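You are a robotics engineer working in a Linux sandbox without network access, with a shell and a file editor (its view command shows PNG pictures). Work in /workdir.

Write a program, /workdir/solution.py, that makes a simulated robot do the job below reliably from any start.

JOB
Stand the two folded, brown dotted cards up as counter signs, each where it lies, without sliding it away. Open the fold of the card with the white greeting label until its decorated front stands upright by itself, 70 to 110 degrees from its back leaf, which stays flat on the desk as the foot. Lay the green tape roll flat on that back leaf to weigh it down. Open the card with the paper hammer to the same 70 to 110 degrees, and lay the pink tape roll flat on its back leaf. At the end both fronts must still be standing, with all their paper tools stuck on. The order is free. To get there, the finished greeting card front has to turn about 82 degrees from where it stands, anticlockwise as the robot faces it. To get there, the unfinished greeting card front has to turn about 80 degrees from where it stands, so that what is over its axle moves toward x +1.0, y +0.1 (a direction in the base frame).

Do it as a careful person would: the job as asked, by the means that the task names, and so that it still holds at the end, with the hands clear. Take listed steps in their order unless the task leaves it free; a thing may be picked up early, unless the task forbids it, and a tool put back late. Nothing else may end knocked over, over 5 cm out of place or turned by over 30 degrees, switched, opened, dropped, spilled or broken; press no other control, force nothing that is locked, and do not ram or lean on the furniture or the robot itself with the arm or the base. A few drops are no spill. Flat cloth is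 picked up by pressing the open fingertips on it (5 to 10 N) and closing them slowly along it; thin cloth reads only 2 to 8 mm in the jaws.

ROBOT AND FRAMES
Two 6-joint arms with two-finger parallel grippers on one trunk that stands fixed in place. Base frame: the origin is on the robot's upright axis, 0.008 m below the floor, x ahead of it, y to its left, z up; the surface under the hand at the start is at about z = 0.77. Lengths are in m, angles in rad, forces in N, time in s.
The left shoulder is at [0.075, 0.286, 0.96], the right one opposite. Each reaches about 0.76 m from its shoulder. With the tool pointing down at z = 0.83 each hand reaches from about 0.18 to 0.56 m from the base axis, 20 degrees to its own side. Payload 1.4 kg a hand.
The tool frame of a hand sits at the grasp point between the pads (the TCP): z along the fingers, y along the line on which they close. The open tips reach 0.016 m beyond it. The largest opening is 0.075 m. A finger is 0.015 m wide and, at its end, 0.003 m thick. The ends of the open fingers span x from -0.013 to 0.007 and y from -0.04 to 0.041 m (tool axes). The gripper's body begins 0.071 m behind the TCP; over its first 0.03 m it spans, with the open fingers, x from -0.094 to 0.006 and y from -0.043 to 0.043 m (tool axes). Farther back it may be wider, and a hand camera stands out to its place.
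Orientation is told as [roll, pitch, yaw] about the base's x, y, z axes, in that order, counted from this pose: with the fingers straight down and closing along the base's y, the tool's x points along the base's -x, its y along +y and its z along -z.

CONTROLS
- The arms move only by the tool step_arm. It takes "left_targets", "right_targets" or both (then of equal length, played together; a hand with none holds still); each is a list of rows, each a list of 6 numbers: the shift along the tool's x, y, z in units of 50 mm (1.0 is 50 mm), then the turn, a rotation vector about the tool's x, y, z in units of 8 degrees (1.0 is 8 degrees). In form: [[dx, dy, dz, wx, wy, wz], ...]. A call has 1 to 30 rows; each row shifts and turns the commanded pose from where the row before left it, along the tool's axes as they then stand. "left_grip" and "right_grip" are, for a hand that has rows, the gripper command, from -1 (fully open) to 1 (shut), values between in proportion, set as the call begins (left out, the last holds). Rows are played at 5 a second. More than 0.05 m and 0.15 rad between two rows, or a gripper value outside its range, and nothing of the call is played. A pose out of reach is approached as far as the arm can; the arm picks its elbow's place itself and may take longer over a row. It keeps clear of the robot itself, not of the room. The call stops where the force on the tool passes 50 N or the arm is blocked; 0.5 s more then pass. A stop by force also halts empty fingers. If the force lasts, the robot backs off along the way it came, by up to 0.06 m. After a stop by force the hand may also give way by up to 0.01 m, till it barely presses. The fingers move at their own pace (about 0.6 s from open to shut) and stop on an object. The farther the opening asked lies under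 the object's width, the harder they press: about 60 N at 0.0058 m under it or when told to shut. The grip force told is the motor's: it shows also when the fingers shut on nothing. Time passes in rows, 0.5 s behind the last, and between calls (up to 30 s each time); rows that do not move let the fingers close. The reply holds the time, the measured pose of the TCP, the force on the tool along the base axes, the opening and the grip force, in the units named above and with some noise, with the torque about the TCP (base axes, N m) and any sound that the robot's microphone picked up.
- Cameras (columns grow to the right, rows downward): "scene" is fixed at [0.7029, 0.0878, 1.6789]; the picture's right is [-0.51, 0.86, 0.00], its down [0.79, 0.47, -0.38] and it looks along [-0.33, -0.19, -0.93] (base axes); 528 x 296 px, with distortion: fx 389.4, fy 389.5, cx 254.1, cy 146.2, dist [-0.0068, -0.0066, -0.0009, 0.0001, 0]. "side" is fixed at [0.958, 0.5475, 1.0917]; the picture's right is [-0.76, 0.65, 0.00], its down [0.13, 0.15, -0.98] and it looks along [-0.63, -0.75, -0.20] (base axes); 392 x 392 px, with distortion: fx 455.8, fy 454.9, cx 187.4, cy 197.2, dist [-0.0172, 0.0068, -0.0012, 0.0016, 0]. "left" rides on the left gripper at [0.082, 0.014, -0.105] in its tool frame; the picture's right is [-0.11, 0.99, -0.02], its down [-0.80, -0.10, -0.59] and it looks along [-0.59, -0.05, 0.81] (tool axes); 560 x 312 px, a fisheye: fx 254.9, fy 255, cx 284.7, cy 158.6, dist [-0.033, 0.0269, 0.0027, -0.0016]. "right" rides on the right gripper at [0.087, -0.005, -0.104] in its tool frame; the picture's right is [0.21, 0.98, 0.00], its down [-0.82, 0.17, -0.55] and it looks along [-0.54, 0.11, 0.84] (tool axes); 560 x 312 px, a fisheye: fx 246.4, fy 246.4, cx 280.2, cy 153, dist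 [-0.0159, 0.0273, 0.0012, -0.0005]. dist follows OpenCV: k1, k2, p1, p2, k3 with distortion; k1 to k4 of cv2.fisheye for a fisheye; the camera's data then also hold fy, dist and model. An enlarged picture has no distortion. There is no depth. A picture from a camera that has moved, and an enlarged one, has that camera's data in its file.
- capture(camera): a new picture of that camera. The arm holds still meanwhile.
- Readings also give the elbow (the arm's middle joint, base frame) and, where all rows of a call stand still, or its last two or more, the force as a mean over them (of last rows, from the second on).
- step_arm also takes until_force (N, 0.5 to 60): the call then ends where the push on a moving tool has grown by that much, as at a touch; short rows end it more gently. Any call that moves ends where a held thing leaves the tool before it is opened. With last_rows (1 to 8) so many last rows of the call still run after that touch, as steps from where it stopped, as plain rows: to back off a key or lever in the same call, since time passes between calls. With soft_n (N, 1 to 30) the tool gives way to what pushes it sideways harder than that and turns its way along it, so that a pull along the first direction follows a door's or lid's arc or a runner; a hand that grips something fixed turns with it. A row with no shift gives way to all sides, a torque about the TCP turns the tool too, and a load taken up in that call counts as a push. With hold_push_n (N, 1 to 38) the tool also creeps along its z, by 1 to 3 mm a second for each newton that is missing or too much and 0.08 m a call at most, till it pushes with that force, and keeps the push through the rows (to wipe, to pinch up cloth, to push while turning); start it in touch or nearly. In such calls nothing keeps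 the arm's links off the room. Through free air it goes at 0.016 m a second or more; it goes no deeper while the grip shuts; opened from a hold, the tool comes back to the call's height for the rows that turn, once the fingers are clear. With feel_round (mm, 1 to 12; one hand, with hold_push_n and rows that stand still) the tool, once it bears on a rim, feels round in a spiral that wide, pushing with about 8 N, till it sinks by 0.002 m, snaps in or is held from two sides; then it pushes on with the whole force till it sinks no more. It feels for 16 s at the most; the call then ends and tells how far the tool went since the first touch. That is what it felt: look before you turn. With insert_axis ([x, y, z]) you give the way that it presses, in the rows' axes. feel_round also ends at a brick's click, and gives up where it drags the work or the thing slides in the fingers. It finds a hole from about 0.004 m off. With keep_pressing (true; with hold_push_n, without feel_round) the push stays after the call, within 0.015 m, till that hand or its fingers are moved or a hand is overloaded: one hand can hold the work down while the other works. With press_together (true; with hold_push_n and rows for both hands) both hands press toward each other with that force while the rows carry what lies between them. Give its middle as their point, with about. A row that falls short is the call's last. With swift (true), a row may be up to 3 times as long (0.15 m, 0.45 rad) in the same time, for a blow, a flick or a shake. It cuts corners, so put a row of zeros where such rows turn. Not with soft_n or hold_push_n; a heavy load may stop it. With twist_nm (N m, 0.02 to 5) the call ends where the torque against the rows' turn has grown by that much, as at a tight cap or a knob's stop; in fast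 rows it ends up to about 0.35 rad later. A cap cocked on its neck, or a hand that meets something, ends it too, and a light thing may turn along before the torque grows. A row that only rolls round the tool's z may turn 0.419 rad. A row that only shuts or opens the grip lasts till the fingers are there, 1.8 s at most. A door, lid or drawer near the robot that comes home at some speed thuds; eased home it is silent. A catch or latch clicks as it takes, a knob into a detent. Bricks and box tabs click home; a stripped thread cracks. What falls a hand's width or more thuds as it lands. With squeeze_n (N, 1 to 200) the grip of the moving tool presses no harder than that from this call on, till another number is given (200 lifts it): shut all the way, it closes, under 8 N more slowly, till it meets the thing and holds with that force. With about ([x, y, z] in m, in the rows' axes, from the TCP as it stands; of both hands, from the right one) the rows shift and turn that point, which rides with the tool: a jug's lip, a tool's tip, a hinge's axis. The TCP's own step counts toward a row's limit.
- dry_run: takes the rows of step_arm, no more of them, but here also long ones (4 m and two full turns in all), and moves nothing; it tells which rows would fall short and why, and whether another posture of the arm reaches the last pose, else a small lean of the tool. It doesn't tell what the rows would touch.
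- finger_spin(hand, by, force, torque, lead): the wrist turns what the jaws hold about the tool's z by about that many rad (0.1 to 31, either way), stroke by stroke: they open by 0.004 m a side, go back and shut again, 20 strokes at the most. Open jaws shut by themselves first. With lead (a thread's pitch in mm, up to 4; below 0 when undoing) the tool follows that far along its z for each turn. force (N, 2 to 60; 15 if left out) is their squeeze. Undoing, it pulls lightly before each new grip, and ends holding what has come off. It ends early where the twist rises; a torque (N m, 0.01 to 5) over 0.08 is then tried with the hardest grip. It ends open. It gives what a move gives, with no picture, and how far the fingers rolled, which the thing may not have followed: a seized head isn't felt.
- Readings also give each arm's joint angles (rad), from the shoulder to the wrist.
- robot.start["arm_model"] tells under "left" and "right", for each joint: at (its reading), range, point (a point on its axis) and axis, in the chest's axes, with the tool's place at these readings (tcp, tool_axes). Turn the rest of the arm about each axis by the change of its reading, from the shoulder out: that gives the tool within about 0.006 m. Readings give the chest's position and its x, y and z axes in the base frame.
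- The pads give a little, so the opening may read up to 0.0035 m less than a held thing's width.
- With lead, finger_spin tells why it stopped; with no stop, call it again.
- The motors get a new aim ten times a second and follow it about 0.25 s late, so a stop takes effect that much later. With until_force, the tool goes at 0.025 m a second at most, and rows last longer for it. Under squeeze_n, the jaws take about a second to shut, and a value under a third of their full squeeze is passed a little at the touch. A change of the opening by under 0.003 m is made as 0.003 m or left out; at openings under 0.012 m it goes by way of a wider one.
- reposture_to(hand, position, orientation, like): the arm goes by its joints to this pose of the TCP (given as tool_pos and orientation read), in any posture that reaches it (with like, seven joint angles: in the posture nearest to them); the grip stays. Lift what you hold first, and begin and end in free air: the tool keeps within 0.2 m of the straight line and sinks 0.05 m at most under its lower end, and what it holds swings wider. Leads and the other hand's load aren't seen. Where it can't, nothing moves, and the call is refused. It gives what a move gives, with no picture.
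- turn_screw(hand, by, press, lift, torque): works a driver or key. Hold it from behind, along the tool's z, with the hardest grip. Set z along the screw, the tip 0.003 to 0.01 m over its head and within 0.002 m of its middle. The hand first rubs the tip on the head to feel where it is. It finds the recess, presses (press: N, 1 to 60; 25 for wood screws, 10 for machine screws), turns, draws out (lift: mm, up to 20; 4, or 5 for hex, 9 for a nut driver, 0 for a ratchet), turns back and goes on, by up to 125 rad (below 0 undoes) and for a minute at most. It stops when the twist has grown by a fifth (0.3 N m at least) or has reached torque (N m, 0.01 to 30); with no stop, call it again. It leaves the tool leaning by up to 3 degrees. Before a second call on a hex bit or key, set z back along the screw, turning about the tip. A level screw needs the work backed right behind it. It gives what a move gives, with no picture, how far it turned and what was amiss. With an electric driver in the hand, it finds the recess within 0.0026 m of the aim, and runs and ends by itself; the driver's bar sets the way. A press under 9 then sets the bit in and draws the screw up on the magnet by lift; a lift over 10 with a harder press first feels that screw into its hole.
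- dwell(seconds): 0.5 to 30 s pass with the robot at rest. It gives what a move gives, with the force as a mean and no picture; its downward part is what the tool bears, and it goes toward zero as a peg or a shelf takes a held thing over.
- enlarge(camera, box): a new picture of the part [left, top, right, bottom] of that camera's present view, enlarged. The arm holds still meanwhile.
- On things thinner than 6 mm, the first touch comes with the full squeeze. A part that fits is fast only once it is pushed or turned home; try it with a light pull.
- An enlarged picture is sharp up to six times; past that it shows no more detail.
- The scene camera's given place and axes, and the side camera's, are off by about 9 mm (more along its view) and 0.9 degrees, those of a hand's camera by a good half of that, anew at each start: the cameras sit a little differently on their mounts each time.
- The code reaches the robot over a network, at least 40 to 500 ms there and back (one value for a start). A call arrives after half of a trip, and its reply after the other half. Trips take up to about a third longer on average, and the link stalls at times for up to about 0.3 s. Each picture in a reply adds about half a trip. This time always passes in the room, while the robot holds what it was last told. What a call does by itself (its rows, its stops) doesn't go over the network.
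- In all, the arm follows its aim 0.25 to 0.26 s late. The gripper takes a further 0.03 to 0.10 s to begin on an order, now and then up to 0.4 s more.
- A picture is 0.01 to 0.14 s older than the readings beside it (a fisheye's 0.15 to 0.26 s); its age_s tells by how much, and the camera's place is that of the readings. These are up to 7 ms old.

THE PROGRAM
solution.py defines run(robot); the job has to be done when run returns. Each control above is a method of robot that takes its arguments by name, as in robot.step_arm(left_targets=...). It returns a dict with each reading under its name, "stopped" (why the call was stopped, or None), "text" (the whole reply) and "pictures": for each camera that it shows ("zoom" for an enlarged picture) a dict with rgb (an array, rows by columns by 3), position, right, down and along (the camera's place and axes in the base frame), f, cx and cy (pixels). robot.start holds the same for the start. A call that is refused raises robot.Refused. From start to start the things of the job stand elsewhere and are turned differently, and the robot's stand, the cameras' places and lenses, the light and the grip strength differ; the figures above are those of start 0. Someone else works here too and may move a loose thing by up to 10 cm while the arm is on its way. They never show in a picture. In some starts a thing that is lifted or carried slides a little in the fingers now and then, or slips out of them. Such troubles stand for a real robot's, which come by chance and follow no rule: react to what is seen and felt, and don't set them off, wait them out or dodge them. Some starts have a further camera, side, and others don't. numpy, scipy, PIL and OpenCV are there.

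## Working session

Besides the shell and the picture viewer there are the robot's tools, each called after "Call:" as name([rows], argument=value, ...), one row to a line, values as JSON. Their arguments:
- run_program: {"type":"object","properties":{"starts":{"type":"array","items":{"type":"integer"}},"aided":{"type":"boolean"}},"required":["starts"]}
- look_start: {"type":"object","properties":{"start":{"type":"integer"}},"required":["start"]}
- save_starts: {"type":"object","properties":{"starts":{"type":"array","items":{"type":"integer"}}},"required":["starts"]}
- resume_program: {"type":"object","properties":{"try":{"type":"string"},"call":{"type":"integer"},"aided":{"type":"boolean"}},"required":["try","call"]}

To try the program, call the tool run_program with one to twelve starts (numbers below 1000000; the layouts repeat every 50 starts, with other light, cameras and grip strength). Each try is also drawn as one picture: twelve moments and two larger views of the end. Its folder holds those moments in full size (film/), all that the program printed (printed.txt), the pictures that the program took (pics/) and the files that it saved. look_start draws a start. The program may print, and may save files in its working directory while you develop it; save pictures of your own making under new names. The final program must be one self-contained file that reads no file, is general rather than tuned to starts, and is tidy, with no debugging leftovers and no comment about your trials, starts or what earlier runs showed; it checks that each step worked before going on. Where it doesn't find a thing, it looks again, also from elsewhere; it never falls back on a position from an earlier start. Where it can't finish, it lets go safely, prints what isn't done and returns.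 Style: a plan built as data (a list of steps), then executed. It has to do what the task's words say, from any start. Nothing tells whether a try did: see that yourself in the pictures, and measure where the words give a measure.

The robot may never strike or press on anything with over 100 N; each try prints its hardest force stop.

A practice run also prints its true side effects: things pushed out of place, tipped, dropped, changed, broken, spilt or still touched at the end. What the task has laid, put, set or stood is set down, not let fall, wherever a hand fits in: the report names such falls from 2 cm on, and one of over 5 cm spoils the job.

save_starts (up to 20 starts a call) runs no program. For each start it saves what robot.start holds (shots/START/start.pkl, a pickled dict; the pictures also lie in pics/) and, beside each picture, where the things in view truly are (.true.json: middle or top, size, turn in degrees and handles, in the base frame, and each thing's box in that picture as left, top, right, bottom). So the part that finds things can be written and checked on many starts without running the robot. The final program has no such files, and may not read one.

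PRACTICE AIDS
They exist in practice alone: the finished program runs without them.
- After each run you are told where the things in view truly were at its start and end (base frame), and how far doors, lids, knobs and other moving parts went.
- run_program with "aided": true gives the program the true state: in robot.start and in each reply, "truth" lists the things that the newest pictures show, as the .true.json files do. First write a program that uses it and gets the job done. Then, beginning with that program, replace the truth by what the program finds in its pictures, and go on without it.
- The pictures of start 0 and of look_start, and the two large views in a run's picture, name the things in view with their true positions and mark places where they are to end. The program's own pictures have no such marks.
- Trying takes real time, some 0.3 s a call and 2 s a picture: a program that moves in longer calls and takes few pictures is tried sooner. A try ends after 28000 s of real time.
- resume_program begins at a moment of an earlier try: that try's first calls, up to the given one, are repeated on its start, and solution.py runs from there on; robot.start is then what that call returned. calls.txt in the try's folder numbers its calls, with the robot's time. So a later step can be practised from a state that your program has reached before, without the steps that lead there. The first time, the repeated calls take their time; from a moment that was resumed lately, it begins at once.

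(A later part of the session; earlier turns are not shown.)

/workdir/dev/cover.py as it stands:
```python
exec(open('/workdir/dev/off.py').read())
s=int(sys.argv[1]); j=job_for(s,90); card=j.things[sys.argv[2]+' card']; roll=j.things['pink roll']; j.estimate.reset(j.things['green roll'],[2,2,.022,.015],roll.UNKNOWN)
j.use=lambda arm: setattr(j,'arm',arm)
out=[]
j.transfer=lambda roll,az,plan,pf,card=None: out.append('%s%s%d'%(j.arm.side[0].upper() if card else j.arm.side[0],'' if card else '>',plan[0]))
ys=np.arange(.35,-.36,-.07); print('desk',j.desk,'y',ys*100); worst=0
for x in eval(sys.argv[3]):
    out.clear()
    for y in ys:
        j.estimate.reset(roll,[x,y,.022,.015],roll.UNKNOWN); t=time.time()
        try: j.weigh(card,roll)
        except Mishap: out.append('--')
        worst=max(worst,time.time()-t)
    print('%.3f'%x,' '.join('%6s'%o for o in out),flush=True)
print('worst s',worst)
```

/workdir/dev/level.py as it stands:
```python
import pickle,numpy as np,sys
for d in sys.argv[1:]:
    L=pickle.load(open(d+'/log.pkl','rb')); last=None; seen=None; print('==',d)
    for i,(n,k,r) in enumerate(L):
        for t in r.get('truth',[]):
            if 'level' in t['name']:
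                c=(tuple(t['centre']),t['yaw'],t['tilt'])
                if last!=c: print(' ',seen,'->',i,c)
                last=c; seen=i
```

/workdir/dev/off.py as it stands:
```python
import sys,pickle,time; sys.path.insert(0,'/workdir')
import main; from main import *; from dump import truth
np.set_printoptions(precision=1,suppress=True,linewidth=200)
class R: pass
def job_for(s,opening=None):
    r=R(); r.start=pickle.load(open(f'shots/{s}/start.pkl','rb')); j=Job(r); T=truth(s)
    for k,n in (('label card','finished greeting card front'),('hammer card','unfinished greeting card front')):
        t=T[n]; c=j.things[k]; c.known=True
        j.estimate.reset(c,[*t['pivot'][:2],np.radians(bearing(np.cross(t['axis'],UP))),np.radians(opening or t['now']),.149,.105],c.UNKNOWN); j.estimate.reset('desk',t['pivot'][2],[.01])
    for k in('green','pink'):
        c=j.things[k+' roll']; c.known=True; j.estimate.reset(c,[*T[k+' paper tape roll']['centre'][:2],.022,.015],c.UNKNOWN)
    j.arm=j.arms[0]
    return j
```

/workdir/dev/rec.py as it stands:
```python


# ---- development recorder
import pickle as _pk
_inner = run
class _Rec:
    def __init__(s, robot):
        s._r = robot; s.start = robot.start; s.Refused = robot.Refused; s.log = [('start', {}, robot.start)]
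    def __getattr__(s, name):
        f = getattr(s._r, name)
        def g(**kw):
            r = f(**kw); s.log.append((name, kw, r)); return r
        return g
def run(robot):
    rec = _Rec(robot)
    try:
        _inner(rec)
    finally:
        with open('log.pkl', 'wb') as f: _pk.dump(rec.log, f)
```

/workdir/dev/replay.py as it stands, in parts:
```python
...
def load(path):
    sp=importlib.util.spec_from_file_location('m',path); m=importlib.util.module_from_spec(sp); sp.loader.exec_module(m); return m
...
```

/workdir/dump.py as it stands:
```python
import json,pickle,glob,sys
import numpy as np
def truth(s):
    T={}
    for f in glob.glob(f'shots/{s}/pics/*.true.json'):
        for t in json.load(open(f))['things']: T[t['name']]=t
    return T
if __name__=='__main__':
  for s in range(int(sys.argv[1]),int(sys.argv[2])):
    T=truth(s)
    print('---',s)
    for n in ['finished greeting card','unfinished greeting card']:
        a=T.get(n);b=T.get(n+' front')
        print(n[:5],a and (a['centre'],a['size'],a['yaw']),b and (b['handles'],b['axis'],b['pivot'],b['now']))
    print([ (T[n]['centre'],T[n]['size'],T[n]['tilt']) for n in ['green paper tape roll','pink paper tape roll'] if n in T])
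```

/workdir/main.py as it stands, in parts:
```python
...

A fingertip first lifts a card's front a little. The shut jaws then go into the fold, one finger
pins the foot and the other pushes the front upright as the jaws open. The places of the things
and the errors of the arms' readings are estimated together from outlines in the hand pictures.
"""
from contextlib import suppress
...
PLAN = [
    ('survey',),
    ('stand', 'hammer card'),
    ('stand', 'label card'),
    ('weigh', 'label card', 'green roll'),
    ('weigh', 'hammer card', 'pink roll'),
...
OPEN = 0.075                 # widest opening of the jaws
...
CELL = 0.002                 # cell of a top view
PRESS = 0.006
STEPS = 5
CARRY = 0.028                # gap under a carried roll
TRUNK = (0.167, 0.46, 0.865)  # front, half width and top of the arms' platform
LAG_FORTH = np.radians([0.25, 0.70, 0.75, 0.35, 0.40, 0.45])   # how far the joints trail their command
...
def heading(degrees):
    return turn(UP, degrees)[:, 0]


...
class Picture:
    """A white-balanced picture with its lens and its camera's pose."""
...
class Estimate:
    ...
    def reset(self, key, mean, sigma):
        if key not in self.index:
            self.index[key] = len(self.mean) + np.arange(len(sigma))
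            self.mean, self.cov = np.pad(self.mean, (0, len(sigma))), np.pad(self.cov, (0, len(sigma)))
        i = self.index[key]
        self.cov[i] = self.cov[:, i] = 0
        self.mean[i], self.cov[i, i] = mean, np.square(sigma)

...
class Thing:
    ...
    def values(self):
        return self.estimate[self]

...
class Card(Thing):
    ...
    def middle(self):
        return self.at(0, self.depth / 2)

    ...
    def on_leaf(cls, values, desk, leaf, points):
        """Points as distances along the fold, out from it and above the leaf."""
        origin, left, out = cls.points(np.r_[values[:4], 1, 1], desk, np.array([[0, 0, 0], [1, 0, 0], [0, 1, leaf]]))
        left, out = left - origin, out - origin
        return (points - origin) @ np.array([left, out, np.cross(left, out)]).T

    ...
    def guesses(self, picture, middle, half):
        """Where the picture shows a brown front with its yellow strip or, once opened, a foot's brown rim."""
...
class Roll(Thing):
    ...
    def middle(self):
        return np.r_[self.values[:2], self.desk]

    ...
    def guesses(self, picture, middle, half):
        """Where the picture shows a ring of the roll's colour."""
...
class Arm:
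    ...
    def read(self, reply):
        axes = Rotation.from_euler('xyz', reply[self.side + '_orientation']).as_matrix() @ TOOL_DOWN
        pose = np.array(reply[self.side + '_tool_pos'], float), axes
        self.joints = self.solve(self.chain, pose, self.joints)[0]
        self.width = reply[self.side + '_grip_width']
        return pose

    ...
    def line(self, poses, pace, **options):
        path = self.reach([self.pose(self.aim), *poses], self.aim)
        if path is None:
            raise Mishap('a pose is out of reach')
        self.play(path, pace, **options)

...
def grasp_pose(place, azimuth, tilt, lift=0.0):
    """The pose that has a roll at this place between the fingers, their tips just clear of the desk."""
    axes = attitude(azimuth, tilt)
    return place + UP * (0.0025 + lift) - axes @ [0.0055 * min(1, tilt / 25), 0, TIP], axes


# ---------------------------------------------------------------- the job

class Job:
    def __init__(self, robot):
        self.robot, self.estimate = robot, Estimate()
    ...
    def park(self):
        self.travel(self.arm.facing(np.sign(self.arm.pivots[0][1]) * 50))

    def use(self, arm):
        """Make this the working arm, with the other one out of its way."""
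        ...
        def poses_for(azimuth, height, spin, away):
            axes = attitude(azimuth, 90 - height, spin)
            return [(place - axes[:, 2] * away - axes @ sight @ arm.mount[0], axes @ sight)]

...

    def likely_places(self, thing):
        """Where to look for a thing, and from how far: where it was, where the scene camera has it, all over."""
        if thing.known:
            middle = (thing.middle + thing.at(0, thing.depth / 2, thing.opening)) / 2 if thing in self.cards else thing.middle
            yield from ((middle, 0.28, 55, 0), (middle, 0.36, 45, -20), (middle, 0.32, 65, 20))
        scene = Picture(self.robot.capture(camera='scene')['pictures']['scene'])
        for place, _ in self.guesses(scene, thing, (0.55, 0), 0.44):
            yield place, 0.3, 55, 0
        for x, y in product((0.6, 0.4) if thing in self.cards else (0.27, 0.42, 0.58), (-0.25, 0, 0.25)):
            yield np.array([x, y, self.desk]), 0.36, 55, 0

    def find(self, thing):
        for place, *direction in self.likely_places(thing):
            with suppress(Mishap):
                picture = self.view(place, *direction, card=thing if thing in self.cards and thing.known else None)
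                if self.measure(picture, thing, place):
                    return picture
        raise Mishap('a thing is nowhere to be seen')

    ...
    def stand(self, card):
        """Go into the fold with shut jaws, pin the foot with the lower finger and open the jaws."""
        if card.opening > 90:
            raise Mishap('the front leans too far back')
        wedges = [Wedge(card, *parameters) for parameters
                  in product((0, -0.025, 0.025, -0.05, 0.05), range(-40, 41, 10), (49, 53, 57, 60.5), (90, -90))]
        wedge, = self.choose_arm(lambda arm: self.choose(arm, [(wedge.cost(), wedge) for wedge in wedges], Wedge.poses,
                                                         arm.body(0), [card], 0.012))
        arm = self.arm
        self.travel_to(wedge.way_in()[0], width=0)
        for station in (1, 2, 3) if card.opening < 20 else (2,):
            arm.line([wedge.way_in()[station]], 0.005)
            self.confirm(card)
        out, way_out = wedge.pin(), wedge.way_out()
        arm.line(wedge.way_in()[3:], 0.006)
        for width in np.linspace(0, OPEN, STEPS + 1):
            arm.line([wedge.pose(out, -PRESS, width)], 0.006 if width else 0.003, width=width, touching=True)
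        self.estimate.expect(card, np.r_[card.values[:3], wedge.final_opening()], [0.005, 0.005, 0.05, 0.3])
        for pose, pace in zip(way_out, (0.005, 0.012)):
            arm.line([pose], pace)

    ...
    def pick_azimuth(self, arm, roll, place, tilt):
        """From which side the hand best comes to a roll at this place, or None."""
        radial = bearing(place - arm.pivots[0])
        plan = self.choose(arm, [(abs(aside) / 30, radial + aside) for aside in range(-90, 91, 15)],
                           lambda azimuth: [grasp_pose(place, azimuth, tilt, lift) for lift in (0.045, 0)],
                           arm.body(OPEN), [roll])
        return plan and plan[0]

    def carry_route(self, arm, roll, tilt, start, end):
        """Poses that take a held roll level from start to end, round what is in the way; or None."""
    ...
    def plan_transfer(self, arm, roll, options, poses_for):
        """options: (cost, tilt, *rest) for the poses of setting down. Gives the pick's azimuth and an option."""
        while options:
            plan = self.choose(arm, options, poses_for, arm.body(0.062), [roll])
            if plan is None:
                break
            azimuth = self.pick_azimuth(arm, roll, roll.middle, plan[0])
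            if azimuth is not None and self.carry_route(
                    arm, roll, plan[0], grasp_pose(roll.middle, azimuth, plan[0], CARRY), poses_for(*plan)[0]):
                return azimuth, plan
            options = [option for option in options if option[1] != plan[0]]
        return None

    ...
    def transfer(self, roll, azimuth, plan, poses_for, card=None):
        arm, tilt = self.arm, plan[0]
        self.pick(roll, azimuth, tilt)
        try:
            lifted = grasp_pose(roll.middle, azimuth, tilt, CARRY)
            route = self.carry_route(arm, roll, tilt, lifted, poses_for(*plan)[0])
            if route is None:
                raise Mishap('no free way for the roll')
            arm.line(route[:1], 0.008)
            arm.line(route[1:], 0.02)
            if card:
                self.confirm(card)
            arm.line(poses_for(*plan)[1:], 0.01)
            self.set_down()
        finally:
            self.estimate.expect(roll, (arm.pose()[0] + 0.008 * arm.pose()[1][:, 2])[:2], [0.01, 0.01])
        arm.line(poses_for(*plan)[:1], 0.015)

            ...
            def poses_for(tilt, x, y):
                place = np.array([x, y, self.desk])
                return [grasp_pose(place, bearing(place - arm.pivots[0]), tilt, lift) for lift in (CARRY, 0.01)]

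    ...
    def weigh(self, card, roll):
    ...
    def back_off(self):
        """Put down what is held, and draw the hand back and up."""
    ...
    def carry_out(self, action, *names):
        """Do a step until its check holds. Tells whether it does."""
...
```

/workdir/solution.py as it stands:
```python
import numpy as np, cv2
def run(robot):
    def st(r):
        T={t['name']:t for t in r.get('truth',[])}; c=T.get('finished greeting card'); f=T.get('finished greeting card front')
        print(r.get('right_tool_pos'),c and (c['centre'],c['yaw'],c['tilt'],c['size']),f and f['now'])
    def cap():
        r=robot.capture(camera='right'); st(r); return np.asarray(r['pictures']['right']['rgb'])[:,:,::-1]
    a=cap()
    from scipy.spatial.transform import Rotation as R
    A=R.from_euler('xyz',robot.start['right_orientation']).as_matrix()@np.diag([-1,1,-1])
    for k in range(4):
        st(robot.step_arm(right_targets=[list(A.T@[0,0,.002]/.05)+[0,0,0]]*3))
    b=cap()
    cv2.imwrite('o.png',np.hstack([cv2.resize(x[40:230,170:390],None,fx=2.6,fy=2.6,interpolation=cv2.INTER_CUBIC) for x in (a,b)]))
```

```bash
cd /workdir && cat > dev/xb.sh <<'E'
# stand-only experiment: xb.sh PRESS STEPS
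cd /workdir; (cat main.py; echo "PRESS,STEPS=$1,$2"; echo "PLAN=PLAN[:3]"; cat dev/dbg.py dev/rec.py) > solution.py
E
sh dev/xb.sh 0.007 2
```

```text
(no output)
```

Call:
run_program(starts=[3,4,19], aided=true)

```text
start 3: the program ran to its end; ended at 168 s after 86 calls; force stops 0; side effects: none; picture: runs/012_start3/film.png
truly, at the start (base frame, m): finished greeting card front middle [0.501, 0.123, 0.768], turned to 7.8 degrees (shut 0.0, open 120.0); green paper tape roll middle [0.266, -0.007, 0.768], turned 120.0 degrees; finished greeting card middle [0.501, 0.123, 0.761], turned -1.0 degrees; unfinished greeting card front middle [0.571, -0.072, 0.771], turned to 10.0 degrees (shut 0.0, open 120.0); pink paper tape roll middle [0.347, 0.024, 0.768], turned 82.0 degrees; unfinished greeting card middle [0.57, -0.072, 0.761], turned -78.0 degrees; white tag scrap middle [0.35, 0.44, 0.761], turned -53.0 degrees; circle punch lever middle [0.419, 0.549, 0.805], turned to -0.0 degrees (shut 0.0, open 18.0); paper spirit level middle [0.474, -0.068, 0.761], turned -77.0 degrees; circle punch middle [0.42, 0.549, 0.778], turned -87.0 degrees; tag hole punch lever middle [0.414, 0.638, 0.805], turned to -0.0 degrees (shut 0.0, open 18.0); tag hole punch middle [0.415, 0.639, 0.778], turned -87.0 degrees; grey paper spanner middle [0.542, -0.032, 0.775], turned -78.0 degrees; red paper screwdriver middle [0.561, -0.073, 0.774], turned -78.0 degrees; long-nosed paper pliers middle [0.448, 0.122, 0.77], turned -1.0 degrees; blue paper pliers middle [0.566, -0.122, 0.774], turned -78.0 degrees
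truly, at the end (base frame, m): finished greeting card front middle [0.499, 0.177, 0.813], turned to 90.1 degrees (shut 0.0, open 120.0); green paper tape roll middle [0.266, -0.007, 0.768], turned 120.0 degrees; finished greeting card middle [0.498, 0.124, 0.761], turned -1.0 degrees; unfinished greeting card front middle [0.623, -0.061, 0.814], turned to 89.3 degrees (shut 0.0, open 120.0); pink paper tape roll middle [0.347, 0.024, 0.768], turned 82.0 degrees; unfinished greeting card middle [0.572, -0.071, 0.761], turned -78.0 degrees; circle punch lever middle [0.419, 0.549, 0.805], turned to -0.0 degrees (shut 0.0, open 18.0); white tag scrap middle [0.35, 0.44, 0.761], turned -53.0 degrees; tag hole punch lever middle [0.414, 0.638, 0.805], turned to -0.0 degrees (shut 0.0, open 18.0); circle punch middle [0.42, 0.549, 0.778], turned -87.0 degrees; narrow white card scrap middle [0.418, -0.468, 0.761], turned -84.0 degrees; tag hole punch middle [0.415, 0.639, 0.778], turned -87.0 degrees; happy birthday stamp block middle [0.483, -0.454, 0.775], turned -93.0 degrees; happy birthday cling stamp middle [0.483, -0.454, 0.763], turned -93.0 degrees; copper ink pad lid middle [0.499, -0.584, 0.776], turned to -0.0 degrees (shut 0.0, open 178.0); press crank middle [0.565, 0.457, 0.876], turned to 0.0 degrees (shut 0.0, open 360.0)
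truly, parts that move: finished greeting card front turns from 0 (shut) to 120 (open) degrees: 7.8 at the start, 7.8 to 90.3 on the way, 90.1 at the end; unfinished greeting card front turns from 0 (shut) to 120 (open) degrees: 10 at the start, 9.9 to 89.5 on the way, 89.3 at the end; circle punch lever turns from 0 (shut) to 18 (open) degrees: -0 at the start, -0 to -0 on the way, -0 at the end; tag hole punch lever turns from 0 (shut) to 18 (open) degrees: -0 at the start, -0 to -0 on the way, -0 at the end; copper ink pad lid turns from 0 (shut) to 178 (open) degrees: -0 at the start, -0 to -0 on the way, -0 at the end; press crank turns from 0 (shut) to 360 (open) degrees: 0 at the start, 0 to 0 on the way, 0 at the end

start 4: the program ran to its end; ended at 160 s after 87 calls; force stops 0; side effects: none; picture: runs/012_start4/film.png
truly, at the start (base frame, m): finished greeting card front middle [0.659, -0.075, 0.768], turned to 7.8 degrees (shut 0.0, open 120.0); green paper tape roll middle [0.443, 0.159, 0.768], turned 13.0 degrees; finished greeting card middle [0.659, -0.075, 0.76], turned -45.0 degrees; unfinished greeting card front middle [0.573, -0.264, 0.77], turned to 10.0 degrees (shut 0.0, open 120.0); pink paper tape roll middle [0.364, -0.089, 0.768], turned 50.0 degrees; unfinished greeting card middle [0.573, -0.263, 0.76], turned -123.0 degrees; paper spirit level middle [0.507, -0.193, 0.76], turned -121.0 degrees; blue paper pliers middle [0.535, -0.296, 0.774], turned -123.0 degrees; happy birthday stamp block middle [0.243, -0.476, 0.774], turned -137.0 degrees; red paper screwdriver middle [0.565, -0.257, 0.773], turned -123.0 degrees; narrow white card scrap middle [0.187, -0.44, 0.76], turned -128.0 degrees; small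 dotted offcut middle [0.383, -0.469, 0.76], turned -98.0 degrees; bone folder middle [0.468, -0.427, 0.763], turned -178.0 degrees; happy birthday cling stamp middle [0.243, -0.476, 0.763], turned -137.0 degrees; grey paper spanner middle [0.58, -0.214, 0.775], turned -123.0 degrees; teal paper pliers middle [0.532, -0.414, 0.764], turned -131.0 degrees
truly, at the end (base frame, m): finished greeting card front middle [0.697, -0.035, 0.813], turned to 90.0 degrees (shut 0.0, open 120.0); green paper tape roll middle [0.443, 0.159, 0.768], turned 13.0 degrees; finished greeting card middle [0.66, -0.073, 0.76], turned -45.0 degrees; unfinished greeting card front middle [0.622, -0.294, 0.813], turned to 90.3 degrees (shut 0.0, open 120.0); pink paper tape roll middle [0.364, -0.089, 0.768], turned 50.0 degrees; unfinished greeting card middle [0.577, -0.266, 0.76], turned -122.0 degrees; happy birthday stamp block middle [0.243, -0.476, 0.774], turned -137.0 degrees; happy birthday cling stamp middle [0.243, -0.476, 0.763], turned -137.0 degrees; copper ink pad lid middle [0.164, -0.58, 0.775], turned to -0.0 degrees (shut 0.0, open 178.0); copper ink pad middle [0.165, -0.58, 0.767], turned -131.0 degrees; narrow white card scrap middle [0.187, -0.44, 0.76], turned -128.0 degrees; glue stick cap middle [0.109, -0.69, 0.835], turned -131.0 degrees; lower brown offcut middle [0.363, -0.522, 0.772], turned -86.0 degrees; double-sided tape roll middle [0.352, -0.548, 0.766], turned -156.0 degrees; upper brown offcut middle [0.379, -0.552, 0.773], turned -59.0 degrees; small dotted offcut middle [0.383, -0.469, 0.76], turned -98.0 degrees
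truly, parts that move: finished greeting card front turns from 0 (shut) to 120 (open) degrees: 7.8 at the start, 7.4 to 90 on the way, 90 at the end; unfinished greeting card front turns from 0 (shut) to 120 (open) degrees: 10 at the start, 10 to 90.3 on the way, 90.3 at the end; copper ink pad lid turns from 0 (shut) to 178 (open) degrees: -0 at the start, -0 to -0 on the way, -0 at the end

start 19: the program ran to its end; ended at 157 s after 86 calls; force stops 0; side effects: none; picture: runs/012_start19/film.png
truly, at the start (base frame, m): finished greeting card front middle [0.527, 0.082, 0.772], turned to 7.8 degrees (shut 0.0, open 120.0); green paper tape roll middle [0.228, 0.087, 0.771], turned -108.0 degrees; finished greeting card middle [0.527, 0.082, 0.764], turned -2.0 degrees; unfinished greeting card front middle [0.592, -0.115, 0.774], turned to 10.0 degrees (shut 0.0, open 120.0); pink paper tape roll middle [0.286, -0.065, 0.771], turned 37.0 degrees; unfinished greeting card middle [0.591, -0.115, 0.764], turned -80.0 degrees; long-nosed paper pliers middle [0.474, 0.082, 0.773], turned -2.0 degrees; glued greeting label middle [0.521, 0.097, 0.77], turned 15.0 degrees; paper clamp middle [0.518, 0.068, 0.775], turned -2.0 degrees; paper spirit level middle [0.495, -0.108, 0.764], turned -78.0 degrees; glued yellow paper screwdriver middle [0.563, 0.093, 0.771], turned -2.0 degrees; red paper pliers middle [0.578, 0.066, 0.775], turned -2.0 degrees; red paper screwdriver middle [0.581, -0.116, 0.777], turned -80.0 degrees; grey paper spanner middle [0.563, -0.074, 0.779], turned -80.0 degrees; white tag scrap middle [0.394, 0.399, 0.764], turned -79.0 degrees; blue paper pliers middle [0.585, -0.165, 0.778], turned -80.0 degrees
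truly, at the end (base frame, m): 
truly, parts that move: finished greeting card front turns from 0 (shut) to 120 (open) degrees: 7.8 at the start, 7.8 to 90.7 on the way, 90.6 at the end; unfinished greeting card front turns from 0 (shut) to 120 (open) degrees: 10 at the start, 9.9 to 90.6 on the way, 90.5 at the end; tag hole punch lever turns from 0 (shut) to 18 (open) degrees: -0 at the start, -0 to -0 on the way, -0 at the end; circle punch lever turns from 0 (shut) to 18 (open) degrees: -0 at the start, -0 to -0 on the way, -0 at the end
```

```bash
cd /workdir && python3 dev/drift.py runs/012*; python3 dev/level.py runs/012*; grep -h "choose stand" runs/012*/dbg.txt; sed -n 14,45p runs/012_start4/dbg.txt | cut -c1-150
```

```text
== runs/012_start19
h stand #27 10: (0,0|10) (1,-0|10) (2,1|33) (3,0|55) (3,0|55 T2) (2,1|55)
h stand #42 55: (0,0|55) (1,-0|53) (2,-0|58) (2,-0|91) (2,-0|90)
l stand #55 8: (0,0|8) (0,0|32) (0,0|54) (0,0|55)
l stand #70 55: (0,0|55) (0,0|54) (1,0|57) (1,0|91)
  total hammer 4 mm -1.2 deg open 90.5
  total label 1 mm 0.0 deg open 90.6
== runs/012_start3
h stand #27 10: (0,0|10) (0,0|35) (0,0|55) (0,0|58)
h stand #42 58: (0,0|58) (0,0|57) (2,-0|90) (2,-0|89)
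l stand #55 8: (0,0|8) (0,-1|30) (-0,1|52) (-0,2|53) (1,2|54)
l stand #70 54: (0,0|54) (0,0|53) (-1,-0|57) (1,0|90)
  total hammer 2 mm 0.0 deg open 89.3
  total label 3 mm 0.0 deg open 90.1
== runs/012_start4
h stand #27 10: (0,0|10) (1,1|10) (1,-0|35) (1,1|56) (2,0|59)
h stand #42 59: (0,0|59) (0,0|60) (2,0|90)
l stand #55 8: (0,0|8) (2,-1|7) (2,1|30) (1,2|52) (-1,4|54)
l stand #71 54: (0,0|54) (1,-1|52) (2,-1|56) (3,-3|90) (4,-2|90)
  total hammer 4 mm 0.8 deg open 90.3
  total label 3 mm 0.4 deg open 90.0
== runs/012_start19
  None -> 0 ((0.495, -0.108, 0.764), -78.0, 180)
== runs/012_start3
  None -> 0 ((0.474, -0.068, 0.761), -77.0, 180)
== runs/012_start4
  None -> 0 ((0.507, -0.193, 0.76), -121.0, 180)
  choose stand right [(0, 0, 53, 90, 'pin 93.5')] gap 18.6 leeway 0.37 elbow 2.08
  choose stand right [(0, 0, 49, 90, 'pin 53.1')] gap 24.9 leeway 0.36 elbow 1.78
  choose stand right [(0, 0, 53, 90, 'pin 97.8')] gap 18.6 leeway 0.72 elbow 0.93
  choose stand right [(0, -10, 49, 90, 'pin 52.3')] gap 24.9 leeway 0.85 elbow 0.90
  choose stand right [(0, 0, 49, 90, 'pin 95.1')] gap 24.9 leeway 0.31 elbow 1.99
  choose stand right [(0, 0, 49, 90, 'pin 53.1')] gap 24.9 leeway 0.31 elbow 1.77
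  choose stand right [(0, 0, 57, 90, 'pin 99.4')] gap 12.2 leeway 0.65 elbow 0.94
  choose stand right [(0, -10, 49, 90, 'pin 52.3')] gap 24.9 leeway 0.77 elbow 0.81
  choose stand right [(0, 0, 53, -90, 'pin 93.1')] gap 18.6 leeway 0.74 elbow 1.75
  choose stand right [(0, 0, 49, -90, 'pin 53.1')] gap 24.9 leeway 0.82 elbow 1.54
  choose stand right [(0, 0, 57, 90, 'pin 95.5')] gap 12.2 leeway 0.81 elbow 1.26
  choose stand right [(0, 0, 49, 90, 'pin 53.1')] gap 16.7 leeway 0.59 elbow 0.62
  #27 see hammer card True ['1.00/87/4'] xy [ 618.5 -292.7] yaw -32.1 open 10.3 size [148.7 105.3] | true [ 617. -291.  761.] yaw -32.7 open 10.0 desk
#27 stand cpu 6
  choose stand right [(0, 0, 53, -90, 'pin 93.1')] gap 18.6 leeway 0.74 elbow 1.75
    #29 line err [2.7 1.  2.1] tip h 16.1 w 0.0 Fz 1.9 [ 617. -291.] 10.0/0
  #30 see hammer card True ['1.00/54/1'] xy [ 618.7 -293.7] yaw -32.0 open 10.4 size [148.7 105.3] | true [ 617. -291.  761.] yaw -32.7 open 10.0 desk
    #31 line err [0.6 0.1 1. ] tip h 8.0 w 0.0 Fz 2.4 [ 617. -291.] 10.0/0
  #32 see hammer card True ['1.00/53/0'] xy [ 618.6 -293.6] yaw -31.9 open 10.4 size [148.7 105.3] | true [ 617. -291.  761.] yaw -32.7 open 10.0 desk
    #33 line err [-0.9  0.2 -0.7] tip h 6.3 w 0.0 Fz 1.9 [ 617. -291.] 10.0/0
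  #34 see hammer card True ['1.00/50/0'] xy [ 618.6 -293.6] yaw -32.0 open 10.4 size [148.7 105.3] | true [ 617. -291.  761.] yaw -32.7 open 10.0 desk
    #35 line err [-1.  -0.9  0.3] tip h 2.3 w 0.0 Fz 2.3 [ 617. -291.] 10.0/0
    #36 line err [3.4 0.7 5.5] tip h -1.5 w 0.0 Fz 3.1 [ 618. -291.] 10.5/0
    #37 line err [5.5 2.1 7.1] tip h -0.1 w 38.0 Fz 0.1 [ 618. -292.] 34.6/0
    #38 line err [4.5 3.7 7.1] tip h -0.2 w 75.0 Fz -1.5 [ 618. -291.] 56.3/0
    #39 line err [2.5 1.  1.5] tip h 9.5 w 75.0 Fz -1.9 [ 619. -292.] 59.1/0
    #40 line err [-3.4 -0.1 -3.1] tip h 42.0 w 75.0 Fz -1.7 [ 619. -292.] 59.1/0
  #42 see hammer card True ['0.99/98/2'] xy [ 621.2 -293. ] yaw -31.8 open 59.6 size [148.5 105.3] | true [ 619. -292.  761.] yaw -31.9 open 59.1 desk
#42 stand cpu 6
  choose stand right [(0, 0, 49, -90, 'pin 53.1')] gap 24.9 leeway 0.82 elbow 1.54
    #44 line err [1.5 0.  0.5] tip h 12.6 w 0.0 Fz 2.8 [ 619. -292.] 59.1/0
  #45 see hammer card True ['0.98/55/2'] xy [ 620.8 -294.8] yaw -32.1 open 59.6 size [148.5 105.3] | true [ 619. -292.  761.] yaw -31.9 open 59.1 desk
    #46 line err [-1.8 -0.7  0.5] tip h 7.2 w 0.0 Fz 1.9 [ 619. -292.] 59.1/0
    #47 line err [4.7 1.6 5.3] tip h -1.7 w 0.0 Fz 3.4 [ 619. -292.] 59.1/0
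    #48 line err [5.  1.9 6.8] tip h -0.5 w 38.0 Fz -1.9 [ 619. -292.] 59.6/0
    #49 line err [3.2 1.6 6.9] tip h -0.3 w 75.0 Fz -0.3 [ 621. -293.] 90.3/0
    #50 line err [3.  0.2 2.2] tip h 10.2 w 75.0 Fz -2.6 [ 621. -293.] 90.3/0
    #51 line err [-0.7  0.8 -2.3] tip h 42.8 w 75.0 Fz -1.0 [ 621. -293.] 90.3/0
  #53 see hammer card True ['1.00/88/1'] xy [ 623.7 -293.3] yaw -31.9 open 90.7 size [148.4 105.4] | true [ 621. -293.  761.] yaw -31.9 open 90.3 desk
  #55 see label card True ['0.95/86/1'] xy [698.4 -39.7] yaw 44.9 open 8.2 size [150.3 105.3] | true [696. -38. 761.] yaw 45.0 open 7.8 desk 760.1
#55 stand cpu 7
  choose stand right [(0, 0, 57, 90, 'pin 95.5')] gap 12.2 leeway 0.81 elbow 1.26
    #58 line err [-0.2 -1.4 -1.1] tip h 11.0 w 0.0 Fz 2.5 [696. -38.] 7.8/0
  #59 see label card True ['0.91/58/3'] xy [697.3 -37.7] yaw 44.8 open 8.0 size [150.6 105.6] | true [696. -38. 761.] yaw 45.0 open 7.8 desk 760.3
```

```bash
cd /workdir && python3 - <<'E'
s=open('main.py').read()
def rep(a,b):
    global s
    assert s.count(a)==1,(s.count(a),a); s=s.replace(a,b)
rep('''PRESS = 0.006
STEPS = 5
''','''PRESS = 0.007                # a pinning fingertip is aimed this far under the foot
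''')
rep('for width in np.linspace(0, OPEN, STEPS + 1):','for width in (0, OPEN / 2, OPEN):')
rep('''A fingertip first lifts a card's front a little. The shut jaws then go into the fold, one finger
pins the foot and the other pushes the front upright as the jaws open. The places of the things
and the errors of the arms' readings are estimated together from outlines in the hand pictures.
''','''The shut jaws go into a card's fold, one finger pins the foot and the other pushes the front up as
the jaws open; a second, deeper pass brings it upright. The places of the things and the errors of
the arms' readings are estimated together from outlines in the hand cameras' pictures.
''')
open('main.py','w').write(s)
E
cat > dev/scene.py <<'E'
exec(open('/workdir/dev/off.py').read())
import json
for s in range(20):
    j=job_for(s); pic=Picture(j.robot.start['pictures']['scene']); out=[]
    vis={t['name'] for t in json.load(open([f for f in __import__('glob').glob(f'shots/{s}/pics/*scene.true.json')][0]))['things']}
    for k in('green roll','pink roll'):
        t=j.things[k]; g=t.guesses(pic,(0.55,0),0.44)
        out.append('%s %s %s'%(k[:5],k.split()[0]+' paper tape roll' in vis,['%.0f'%(1000*np.linalg.norm((p-t.middle)[:2])) for p,_ in g]))
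    print(s,out)
E
python3 dev/scene.py; grep -n "green" runs/009_start11/dbg.txt | head -20 | cut -c1-170
```

```text
0 ["green True ['16']", "pink  True ['11']"]
1 ["green True ['10']", "pink  True ['10']"]
2 ["green True ['2']", "pink  True ['3']"]
3 ["green True ['12']", "pink  True ['11']"]
4 ["green True ['3']", "pink  True ['2', '296', '749']"]
5 ["green True ['13']", "pink  True ['17']"]
6 ["green True ['20']", "pink  True ['21']"]
7 ["green True ['17']", "pink  True ['14']"]
8 ["green True ['11']", "pink  True ['11']"]
9 ["green True ['8']", "pink  True ['8']"]
10 ["green True ['13']", "pink  True ['10']"]
11 ["green True ['4']", "pink  True ['2']"]
12 ["green True ['18']", "pink  True ['16']"]
13 ["green True ['18']", "pink  True ['12']"]
14 ["green True ['11']", "pink  True ['16']"]
15 ["green True ['5']", "pink  True ['7']"]
16 ["green True ['8']", "pink  True ['6']"]
17 ["green True ['18']", "pink  True ['13']"]
18 ["green True ['15']", "pink  True ['14']"]
19 ["green True ['18']", "pink  True ['16']"]
12:  #22 see green roll False [] [ 0.  0. 22. 15.] | true [259. 212. 778.] tilt 0 desk 772.9
13:  #24 see green roll False [] [ 0.  0. 22. 15.] | true [259. 212. 778.] tilt 0 desk 772.9
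15:  #27 see green roll False [] [ 0.  0. 22. 15.] | true [259. 212. 778.] tilt 0 desk 772.9
16:  #29 see green roll False [] [ 0.  0. 22. 15.] | true [259. 212. 778.] tilt 0 desk 772.9
17:  #31 see green roll True ['1.00/18/0'] [258.9 221.6  22.   15. ] | true [259. 212. 778.] tilt 0 desk 772.9
100:  #122 see green roll True ['1.00/36/1'] [258.8 222.8  22.1  14.8] | true [259. 212. 778.] tilt 0 desk 772.4
106:  #124 see green roll True ['1.00/36/1'] [259.3 222.7  22.   14.9] | true [259. 212. 778.] tilt 0 desk 772.6
108:  #126 see green roll True ['1.00/36/0'] [259.9 222.6  22.   15. ] | true [259. 212. 778.] tilt 0 desk 772.6
110:  #128 see green roll True ['1.00/36/2'] [261.3 222.4  22.   15.1] | true [259. 212. 778.] tilt 0 desk 772.6
121:  #140 see green roll True ['1.00/36/0'] [505.5 172.8  22.   15.1] | true [504. 162. 778.] tilt 0 desk 771.9
368:  #227 see green roll True ['1.00/36/2'] [500.9 167.1  21.9  15. ] | true [504. 162. 778.] tilt 0 desk 770.6
```

```bash
cd /workdir && python3 - <<'E'
s=open('main.py').read()
def rep(a,b):
    global s
    assert s.count(a)==1,(s.count(a),a); s=s.replace(a,b)
rep('''        scene = Picture(self.robot.capture(camera='scene')['pictures']['scene'])
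        for place, _ in self.guesses(scene, thing, (0.55, 0), 0.44):
            yield place, 0.3, 55, 0
''','''        else:
            yield from self.scene_places(thing, self.robot.start)
        yield from self.scene_places(thing, self.robot.capture(camera='scene'))
''')
rep('''    def likely_places(self, thing):
''','''    def scene_places(self, thing, reply):
        guesses = self.guesses(Picture(reply['pictures']['scene']), thing, (0.55, 0), 0.44)
        return [(place, 0.3, 55, 0) for place, _ in guesses]

    def likely_places(self, thing):
''')
open('main.py','w').write(s)
E
nproc; cat > dev/cover2.py <<'E'
exec(open('/workdir/dev/off.py').read())
from multiprocessing import Pool
def free(j,p,roll):
    P=np.r_[p,j.desk]
    for c in j.cards:
        a,o,_=c.on_leaf(c.values,j.desk,0,P)
        if np.linalg.norm(np.maximum(np.abs([a,o-.0525])-[.075,.0525],0))<.03: return False
    return p[0]>.195 and all(np.linalg.norm(P-t.middle)>.055 for t in j.things.values() if isinstance(t,Roll) and t is not roll)
def one(s):
    rng=np.random.default_rng(s); res=[]; n=0
    for cn,rn in(('label card','green roll'),('hammer card','pink roll')):
        j=job_for(s,90); card,roll=j.things[cn],j.things[rn]
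        if rn[0]=='p': j.estimate.reset(j.things['green roll'],[*j.things['label card'].middle[:2],.022,.015],roll.UNKNOWN)
        j.use=lambda arm: setattr(j,'arm',arm); out=[]
        j.transfer=lambda roll,az,plan,pf,card=None: out.append('%s%s%d'%(j.arm.side[0],'' if card else '>',plan[0]))
        p0=roll.middle[:2]
        for k in range(7):
            p=p0+(k>0)*rng.uniform(.05,.1)*heading(rng.uniform(0,360))[:2]
            if not free(j,p,roll): continue
            j.estimate.reset(roll,[*p,.022,.015],roll.UNKNOWN); t=time.process_time()
            try: j.weigh(card,roll)
            except Mishap: out.append('--')
            if out[-1] not in('r40','r45','r49','r32'): out[-1]+='(%.0f,%.0f %.0fs)'%(*p*1000,time.process_time()-t)
        res.append(' '.join(out))
    return '%d %s'%(s,' | '.join(res))
cv2.setNumThreads(1)
with Pool(4) as P:
    for r in P.imap(one,range(20)): print(r,flush=True)
E
OMP_NUM_THREADS=1 timeout 560 python3 dev/cover2.py
```

```text
2
0 r40 r40 r40 r40 r40 r40 r40 | r40 r>0(214,-239 2s) r40 r40 r40 r40 r40
1 r49 r49 r49 r49 l45(551,218 1s) r49 r49 | r40 r40 r40 r40 r40 r40 r40
2 r45 r49 r45 r45 r45 r45 r45 | r40 r40 r40 r40 r40 r40 r40
3 r40 r45 --(197,-14 2s) r>0(205,-44 1s) | r40 r40 r40 r40 r40 r40 r40
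4 r40 r49 r40 r49 r40 r40 r40 | r40 r40 r40 r40 r40 r40 r40
5 r40 r40 r40 r40 r40 r40 r40 | r40 r40 r40 r40 r40 r40 r40
6 r40 r40 r40 r40 r40 r40 r40 | r40 r40 r40 r40 r40 r40 r40
7 r45 r45 r45 r45 r45 | r40 r40 r40 r40 r40 r40 r40
8 r49 r49 r49 r49 r49 r49 r49 | r40 --(197,-188 3s) r40 r40 r40
9 r40 r40 r40 l>35(487,142 2s) | r40 r40 r40 r40 r40 r40
10 r40 r40 r40 r40 r40 r40 r40 | r40 l49(223,-111 0s) r40 r40 r40
11 r40 r40 r40 r40 r40 | l49(201,-36 0s) r40 l40(221,-94 0s)
12 r40 r40 r40 r40 r40 r40 r40 | r40 r40 r40 r40 r40 r40 r40
13 r45 r45 r45 r45 r45 r45 r45 | r40 r40 r40 r40 l45(230,-192 0s)
14 r40 r40 r40 r40 r40 r40 r40 | r40 r40 r40 r40 l49(210,-98 1s) r40 r40
15 r40 l40(414,231 0s) r40 | r40 r40 r40 r40 r40 r40 r40
16 r49 r49 r49 r49 r49 r49 r49 | r40 r40 r40 r40 l49(217,-50 1s) r40 l49(206,-47 1s)
17 r40 r45 r40 l45(209,-18 1s) r40 r45 r40 | r40 l45(241,-263 0s) r40 r40 l45(227,-190 0s) r40 r40
18 r40 r40 r45 r40 r40 r40 | r40 r40 r40 r40 r40 r40 r40
19 r40 r40 r45 r40 | r40 r45 r40 r40 l49(201,-43 0s) l49(200,-87 0s) r40
```

```bash
cd /workdir && python3 - <<'E'
from dump import truth
import numpy as np, cv2
UP=np.array([0,0,1.])
im=np.full((700,1400,3),255,np.uint8)
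def P(p,o): return (int(o+350-p[1]*900),int(690-p[0]*900))
for s in range(20):
    T=truth(s); t=T['finished greeting card front']; inward=np.cross(t['axis'],UP); inward/=np.linalg.norm(inward); right=-np.cross(UP,inward); p=np.array(t['pivot'])
    f=lambda q:((np.array(q)-p)@right+.55,(np.array(q)-p)@inward+.15)
    for n,c in(('green',(0,160,0)),('pink',(180,100,255))):
        q=T[n+' paper tape roll']['centre']
        cv2.circle(im,P(q,0),8,c,2); cv2.putText(im,str(s),P(q,10),0,.4,(0,0,0)); cv2.circle(im,P(f(q),700),8,c,2); cv2.putText(im,str(s),P(f(q),710),0,.4,(0,0,0))
    for n in('finished greeting card','unfinished greeting card'):
        q=T[n]['centre']; cv2.circle(im,P(q,0),3,(0,60,120),-1); cv2.circle(im,P(f(q),700),45,(0,60,120),1)
    cv2.circle(im,P(f([0,0,0]),700),3,(0,0,0),-1)
cv2.line(im,P((.161,-.4),0),P((.161,.4),0),(0,0,0))
for y in(-.286,.286): cv2.circle(im,P((.075,y),0),50,(0,0,0))
cv2.imwrite('m.png',im)
E
```

```text
(no output)
```

View /workdir/m.png

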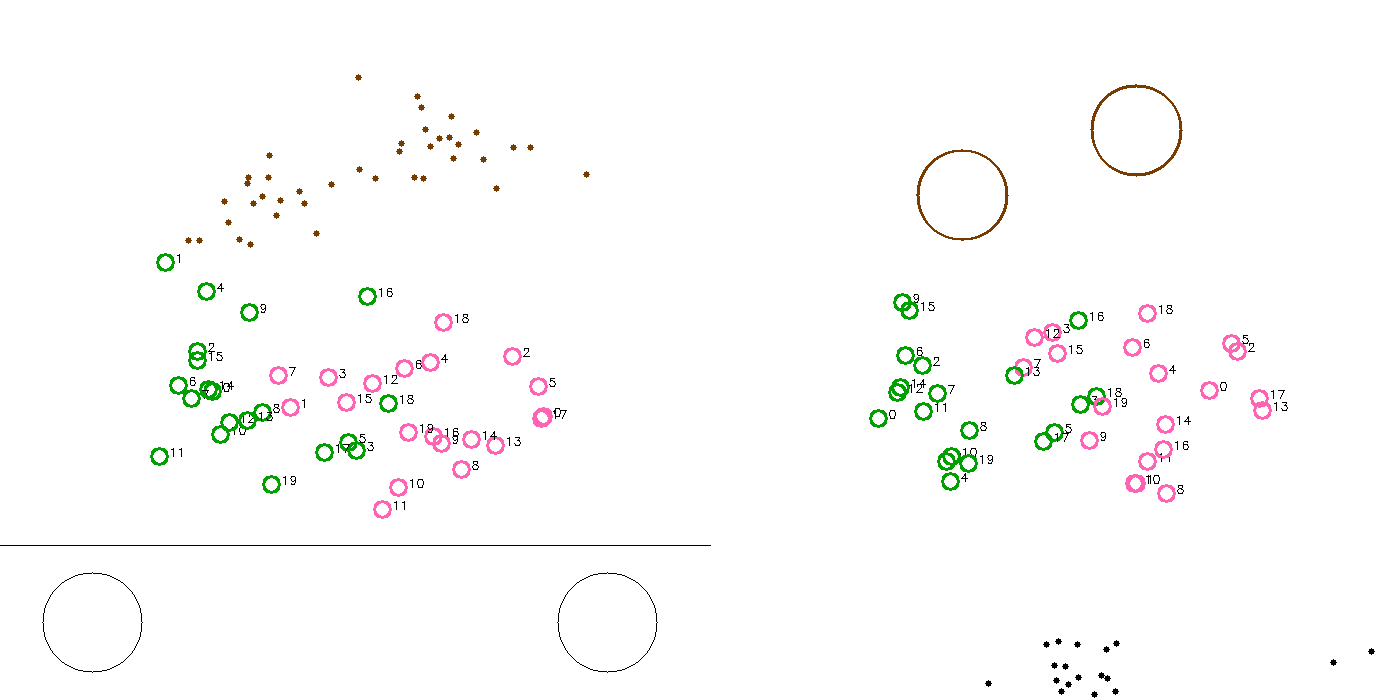

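```bash
cd /workdir && python3 - <<'E'
s=open('main.py').read()
def rep(a,b):
    global s
    assert s.count(a)==1,(s.count(a),a); s=s.replace(a,b)
rep('''

# ---------------------------------------------------------------- the job
''','''

def lifted_pose(place, azimuth, tilt):
    """Where a roll is first lifted to: straight up, or away from the platform if it lies close by."""
    return grasp_pose(np.r_[max(place[0], TRUNK[0] + 0.05), place[1:]], azimuth, tilt, CARRY)


# ---------------------------------------------------------------- the job
''')
rep('grasp_pose(roll.middle, azimuth, plan[0], CARRY)','lifted_pose(roll.middle, azimuth, plan[0])')
rep('''            lifted = grasp_pose(roll.middle, azimuth, tilt, CARRY)
            route = self.carry_route(arm, roll, tilt, lifted, poses_for(*plan)[0])
''','''            route = self.carry_route(arm, roll, tilt, lifted_pose(roll.middle, azimuth, tilt), poses_for(*plan)[0])
''')
open('main.py','w').write(s)
E
python3 dev/cover.py 11 hammer "[.16,.17,.18,.19,.2]"
```

```text
desk 0.771 y [ 35.  28.  21.  14.   7.  -0.  -7. -14. -21. -28. -35.]
0.160     --     --     --     --     --     --     --     --     --     --     --
0.170     --     --     --     --     --     --     --     --     --     --     --
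0.180     --     --     --     --     --     --     --     --     --     --     --
0.190  l>-10  l>-20    l>0    r>0    r>0    r>0    r>0    r>0  r>-10  r>-20  r>-10
0.200    l>0  l>-20    l>0    R49    R49    r>0    L49    L49    r>0  r>-20    r>0
worst s 1.245713472366333
```

```bash
cd /workdir && sed -i 's/^TRUNK = (0.167,/TRUNK = (0.165,/' main.py && cat > dev/x2.py <<'E'


def run(robot):
    job = Job(robot); job.carry_out('survey')
    for name, arm, x, y in (('pink roll', job.arms[0], .183, -.08), ('green roll', job.arms[1], .19, .2)):
        roll = job.things[name]; place = np.array([x, y, job.desk]); job.use(arm)
        for _ in range(2):
            try:
                job.find(roll)
                tilt = next(t for t in (0, -10, -20) if job.pick_azimuth(arm, roll, place, t) is not None)
                az = job.pick_azimuth(arm, roll, place, tilt)
                job.transfer(roll, job.pick_azimuth(arm, roll, roll.middle, tilt), (tilt,), lambda tilt: [lifted_pose(place, az, tilt), grasp_pose(place, az, tilt, .006)])
                break
            except Mishap: job.back_off()
    for step in PLAN[1:]: print(step, job.carry_out(*step))
    job.park()
E
cat main.py dev/x2.py dev/dbg.py dev/rec.py > solution.py
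```

```text
(no output)
```

Call:
run_program(starts=[13], aided=true)

```text
start 13: the program ran to its end; ended at 566 s after 262 calls; force stops 0; side effects: none; picture: runs/013_start13/film.png
truly, at the start (base frame, m): finished greeting card front middle [0.499, 0.181, 0.759], turned to 7.8 degrees (shut 0.0, open 120.0); green paper tape roll middle [0.3, 0.114, 0.759], turned -85.0 degrees; finished greeting card middle [0.499, 0.18, 0.752], turned 2.0 degrees; unfinished greeting card front middle [0.579, -0.01, 0.761], turned to 10.0 degrees (shut 0.0, open 120.0); pink paper tape roll middle [0.272, -0.162, 0.759], turned -158.0 degrees; unfinished greeting card middle [0.578, -0.01, 0.752], turned -75.0 degrees; white tag scrap middle [0.34, 0.497, 0.751], turned -56.0 degrees; circle punch lever middle [0.394, 0.601, 0.796], turned to -0.0 degrees (shut 0.0, open 18.0); circle punch middle [0.395, 0.602, 0.769], turned -84.0 degrees; paper spirit level middle [0.482, -0.011, 0.752], turned -74.0 degrees; tag hole punch lever middle [0.384, 0.691, 0.796], turned to -0.0 degrees (shut 0.0, open 18.0); tag hole punch middle [0.385, 0.691, 0.769], turned -84.0 degrees; grey paper spanner middle [0.548, 0.029, 0.766], turned -75.0 degrees; red paper screwdriver middle [0.569, -0.012, 0.764], turned -75.0 degrees; long-nosed paper pliers middle [0.446, 0.177, 0.76], turned 2.0 degrees; blue card panel middle [0.527, 0.41, 0.751], turned -88.0 degrees
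truly, at the end (base frame, m): finished greeting card front middle [0.498, 0.235, 0.804], turned to 88.4 degrees (shut 0.0, open 120.0); green paper tape roll middle [0.193, 0.195, 0.759], turned -78.0 degrees; finished greeting card middle [0.5, 0.184, 0.752], turned 2.0 degrees; unfinished greeting card front middle [0.631, 0.004, 0.804], turned to 90.8 degrees (shut 0.0, open 120.0); pink paper tape roll middle [0.188, -0.088, 0.759], turned 167.0 degrees; unfinished greeting card middle [0.579, -0.009, 0.752], turned -75.0 degrees; white tag scrap middle [0.34, 0.497, 0.751], turned -56.0 degrees; circle punch lever middle [0.394, 0.601, 0.796], turned to -0.0 degrees (shut 0.0, open 18.0); circle punch middle [0.395, 0.602, 0.769], turned -84.0 degrees; tag hole punch lever middle [0.384, 0.691, 0.796], turned to -0.0 degrees (shut 0.0, open 18.0); narrow white card scrap middle [0.448, -0.414, 0.751], turned -81.0 degrees; tag hole punch middle [0.385, 0.691, 0.769], turned -84.0 degrees; copper ink pad lid middle [0.535, -0.525, 0.766], turned to -0.0 degrees (shut 0.0, open 178.0); happy birthday stamp block middle [0.502, -0.352, 0.765], turned -57.0 degrees; wide white card scrap middle [0.484, -0.651, 0.751], turned -88.0 degrees; long-nosed paper pliers middle [0.445, 0.234, 0.806], turned 2.0 degrees
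truly, parts that move: finished greeting card front turns from 0 (shut) to 120 (open) degrees: 7.8 at the start, 7.8 to 88.4 on the way, 88.4 at the end; unfinished greeting card front turns from 0 (shut) to 120 (open) degrees: 10 at the start, 10 to 91.1 on the way, 90.8 at the end; circle punch lever turns from 0 (shut) to 18 (open) degrees: -0 at the start, -0 to -0 on the way, -0 at the end; tag hole punch lever turns from 0 (shut) to 18 (open) degrees: -0 at the start, -0 to -0 on the way, -0 at the end; copper ink pad lid turns from 0 (shut) to 178 (open) degrees: -0 at the start, -0 to -0 on the way, -0 at the end; press crank turns from 0 (shut) to 360 (open) degrees: 0 at the start, 0 to 0 on the way, 0 at the end
('stand', 'hammer card') True
('stand', 'label card') True
weigh label card green roll - a thing is not where it was
weigh label card green roll - a thing is not where it was
weigh label card green roll - a thing is not where it was
weigh label card green roll - a thing is not where it was
weigh label card green roll - a thing is not where it was
weigh label card green roll - a thing is not where it was
weigh label card green roll - a thing is not where it was
('weigh', 'label card', 'green roll') False
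weigh hammer card pink roll - a thing is not where it was
weigh hammer card pink roll - a thing is not where it was
weigh hammer card pink roll - a thing is not where it was
weigh hammer card pink roll - a thing is not where it was
weigh hammer card pink roll - a thing is not where it was
weigh hammer card pink roll - a thing is not where it was
weigh hammer card pink roll - a thing is not where it was
('weigh', 'hammer card', 'pink roll') False
```

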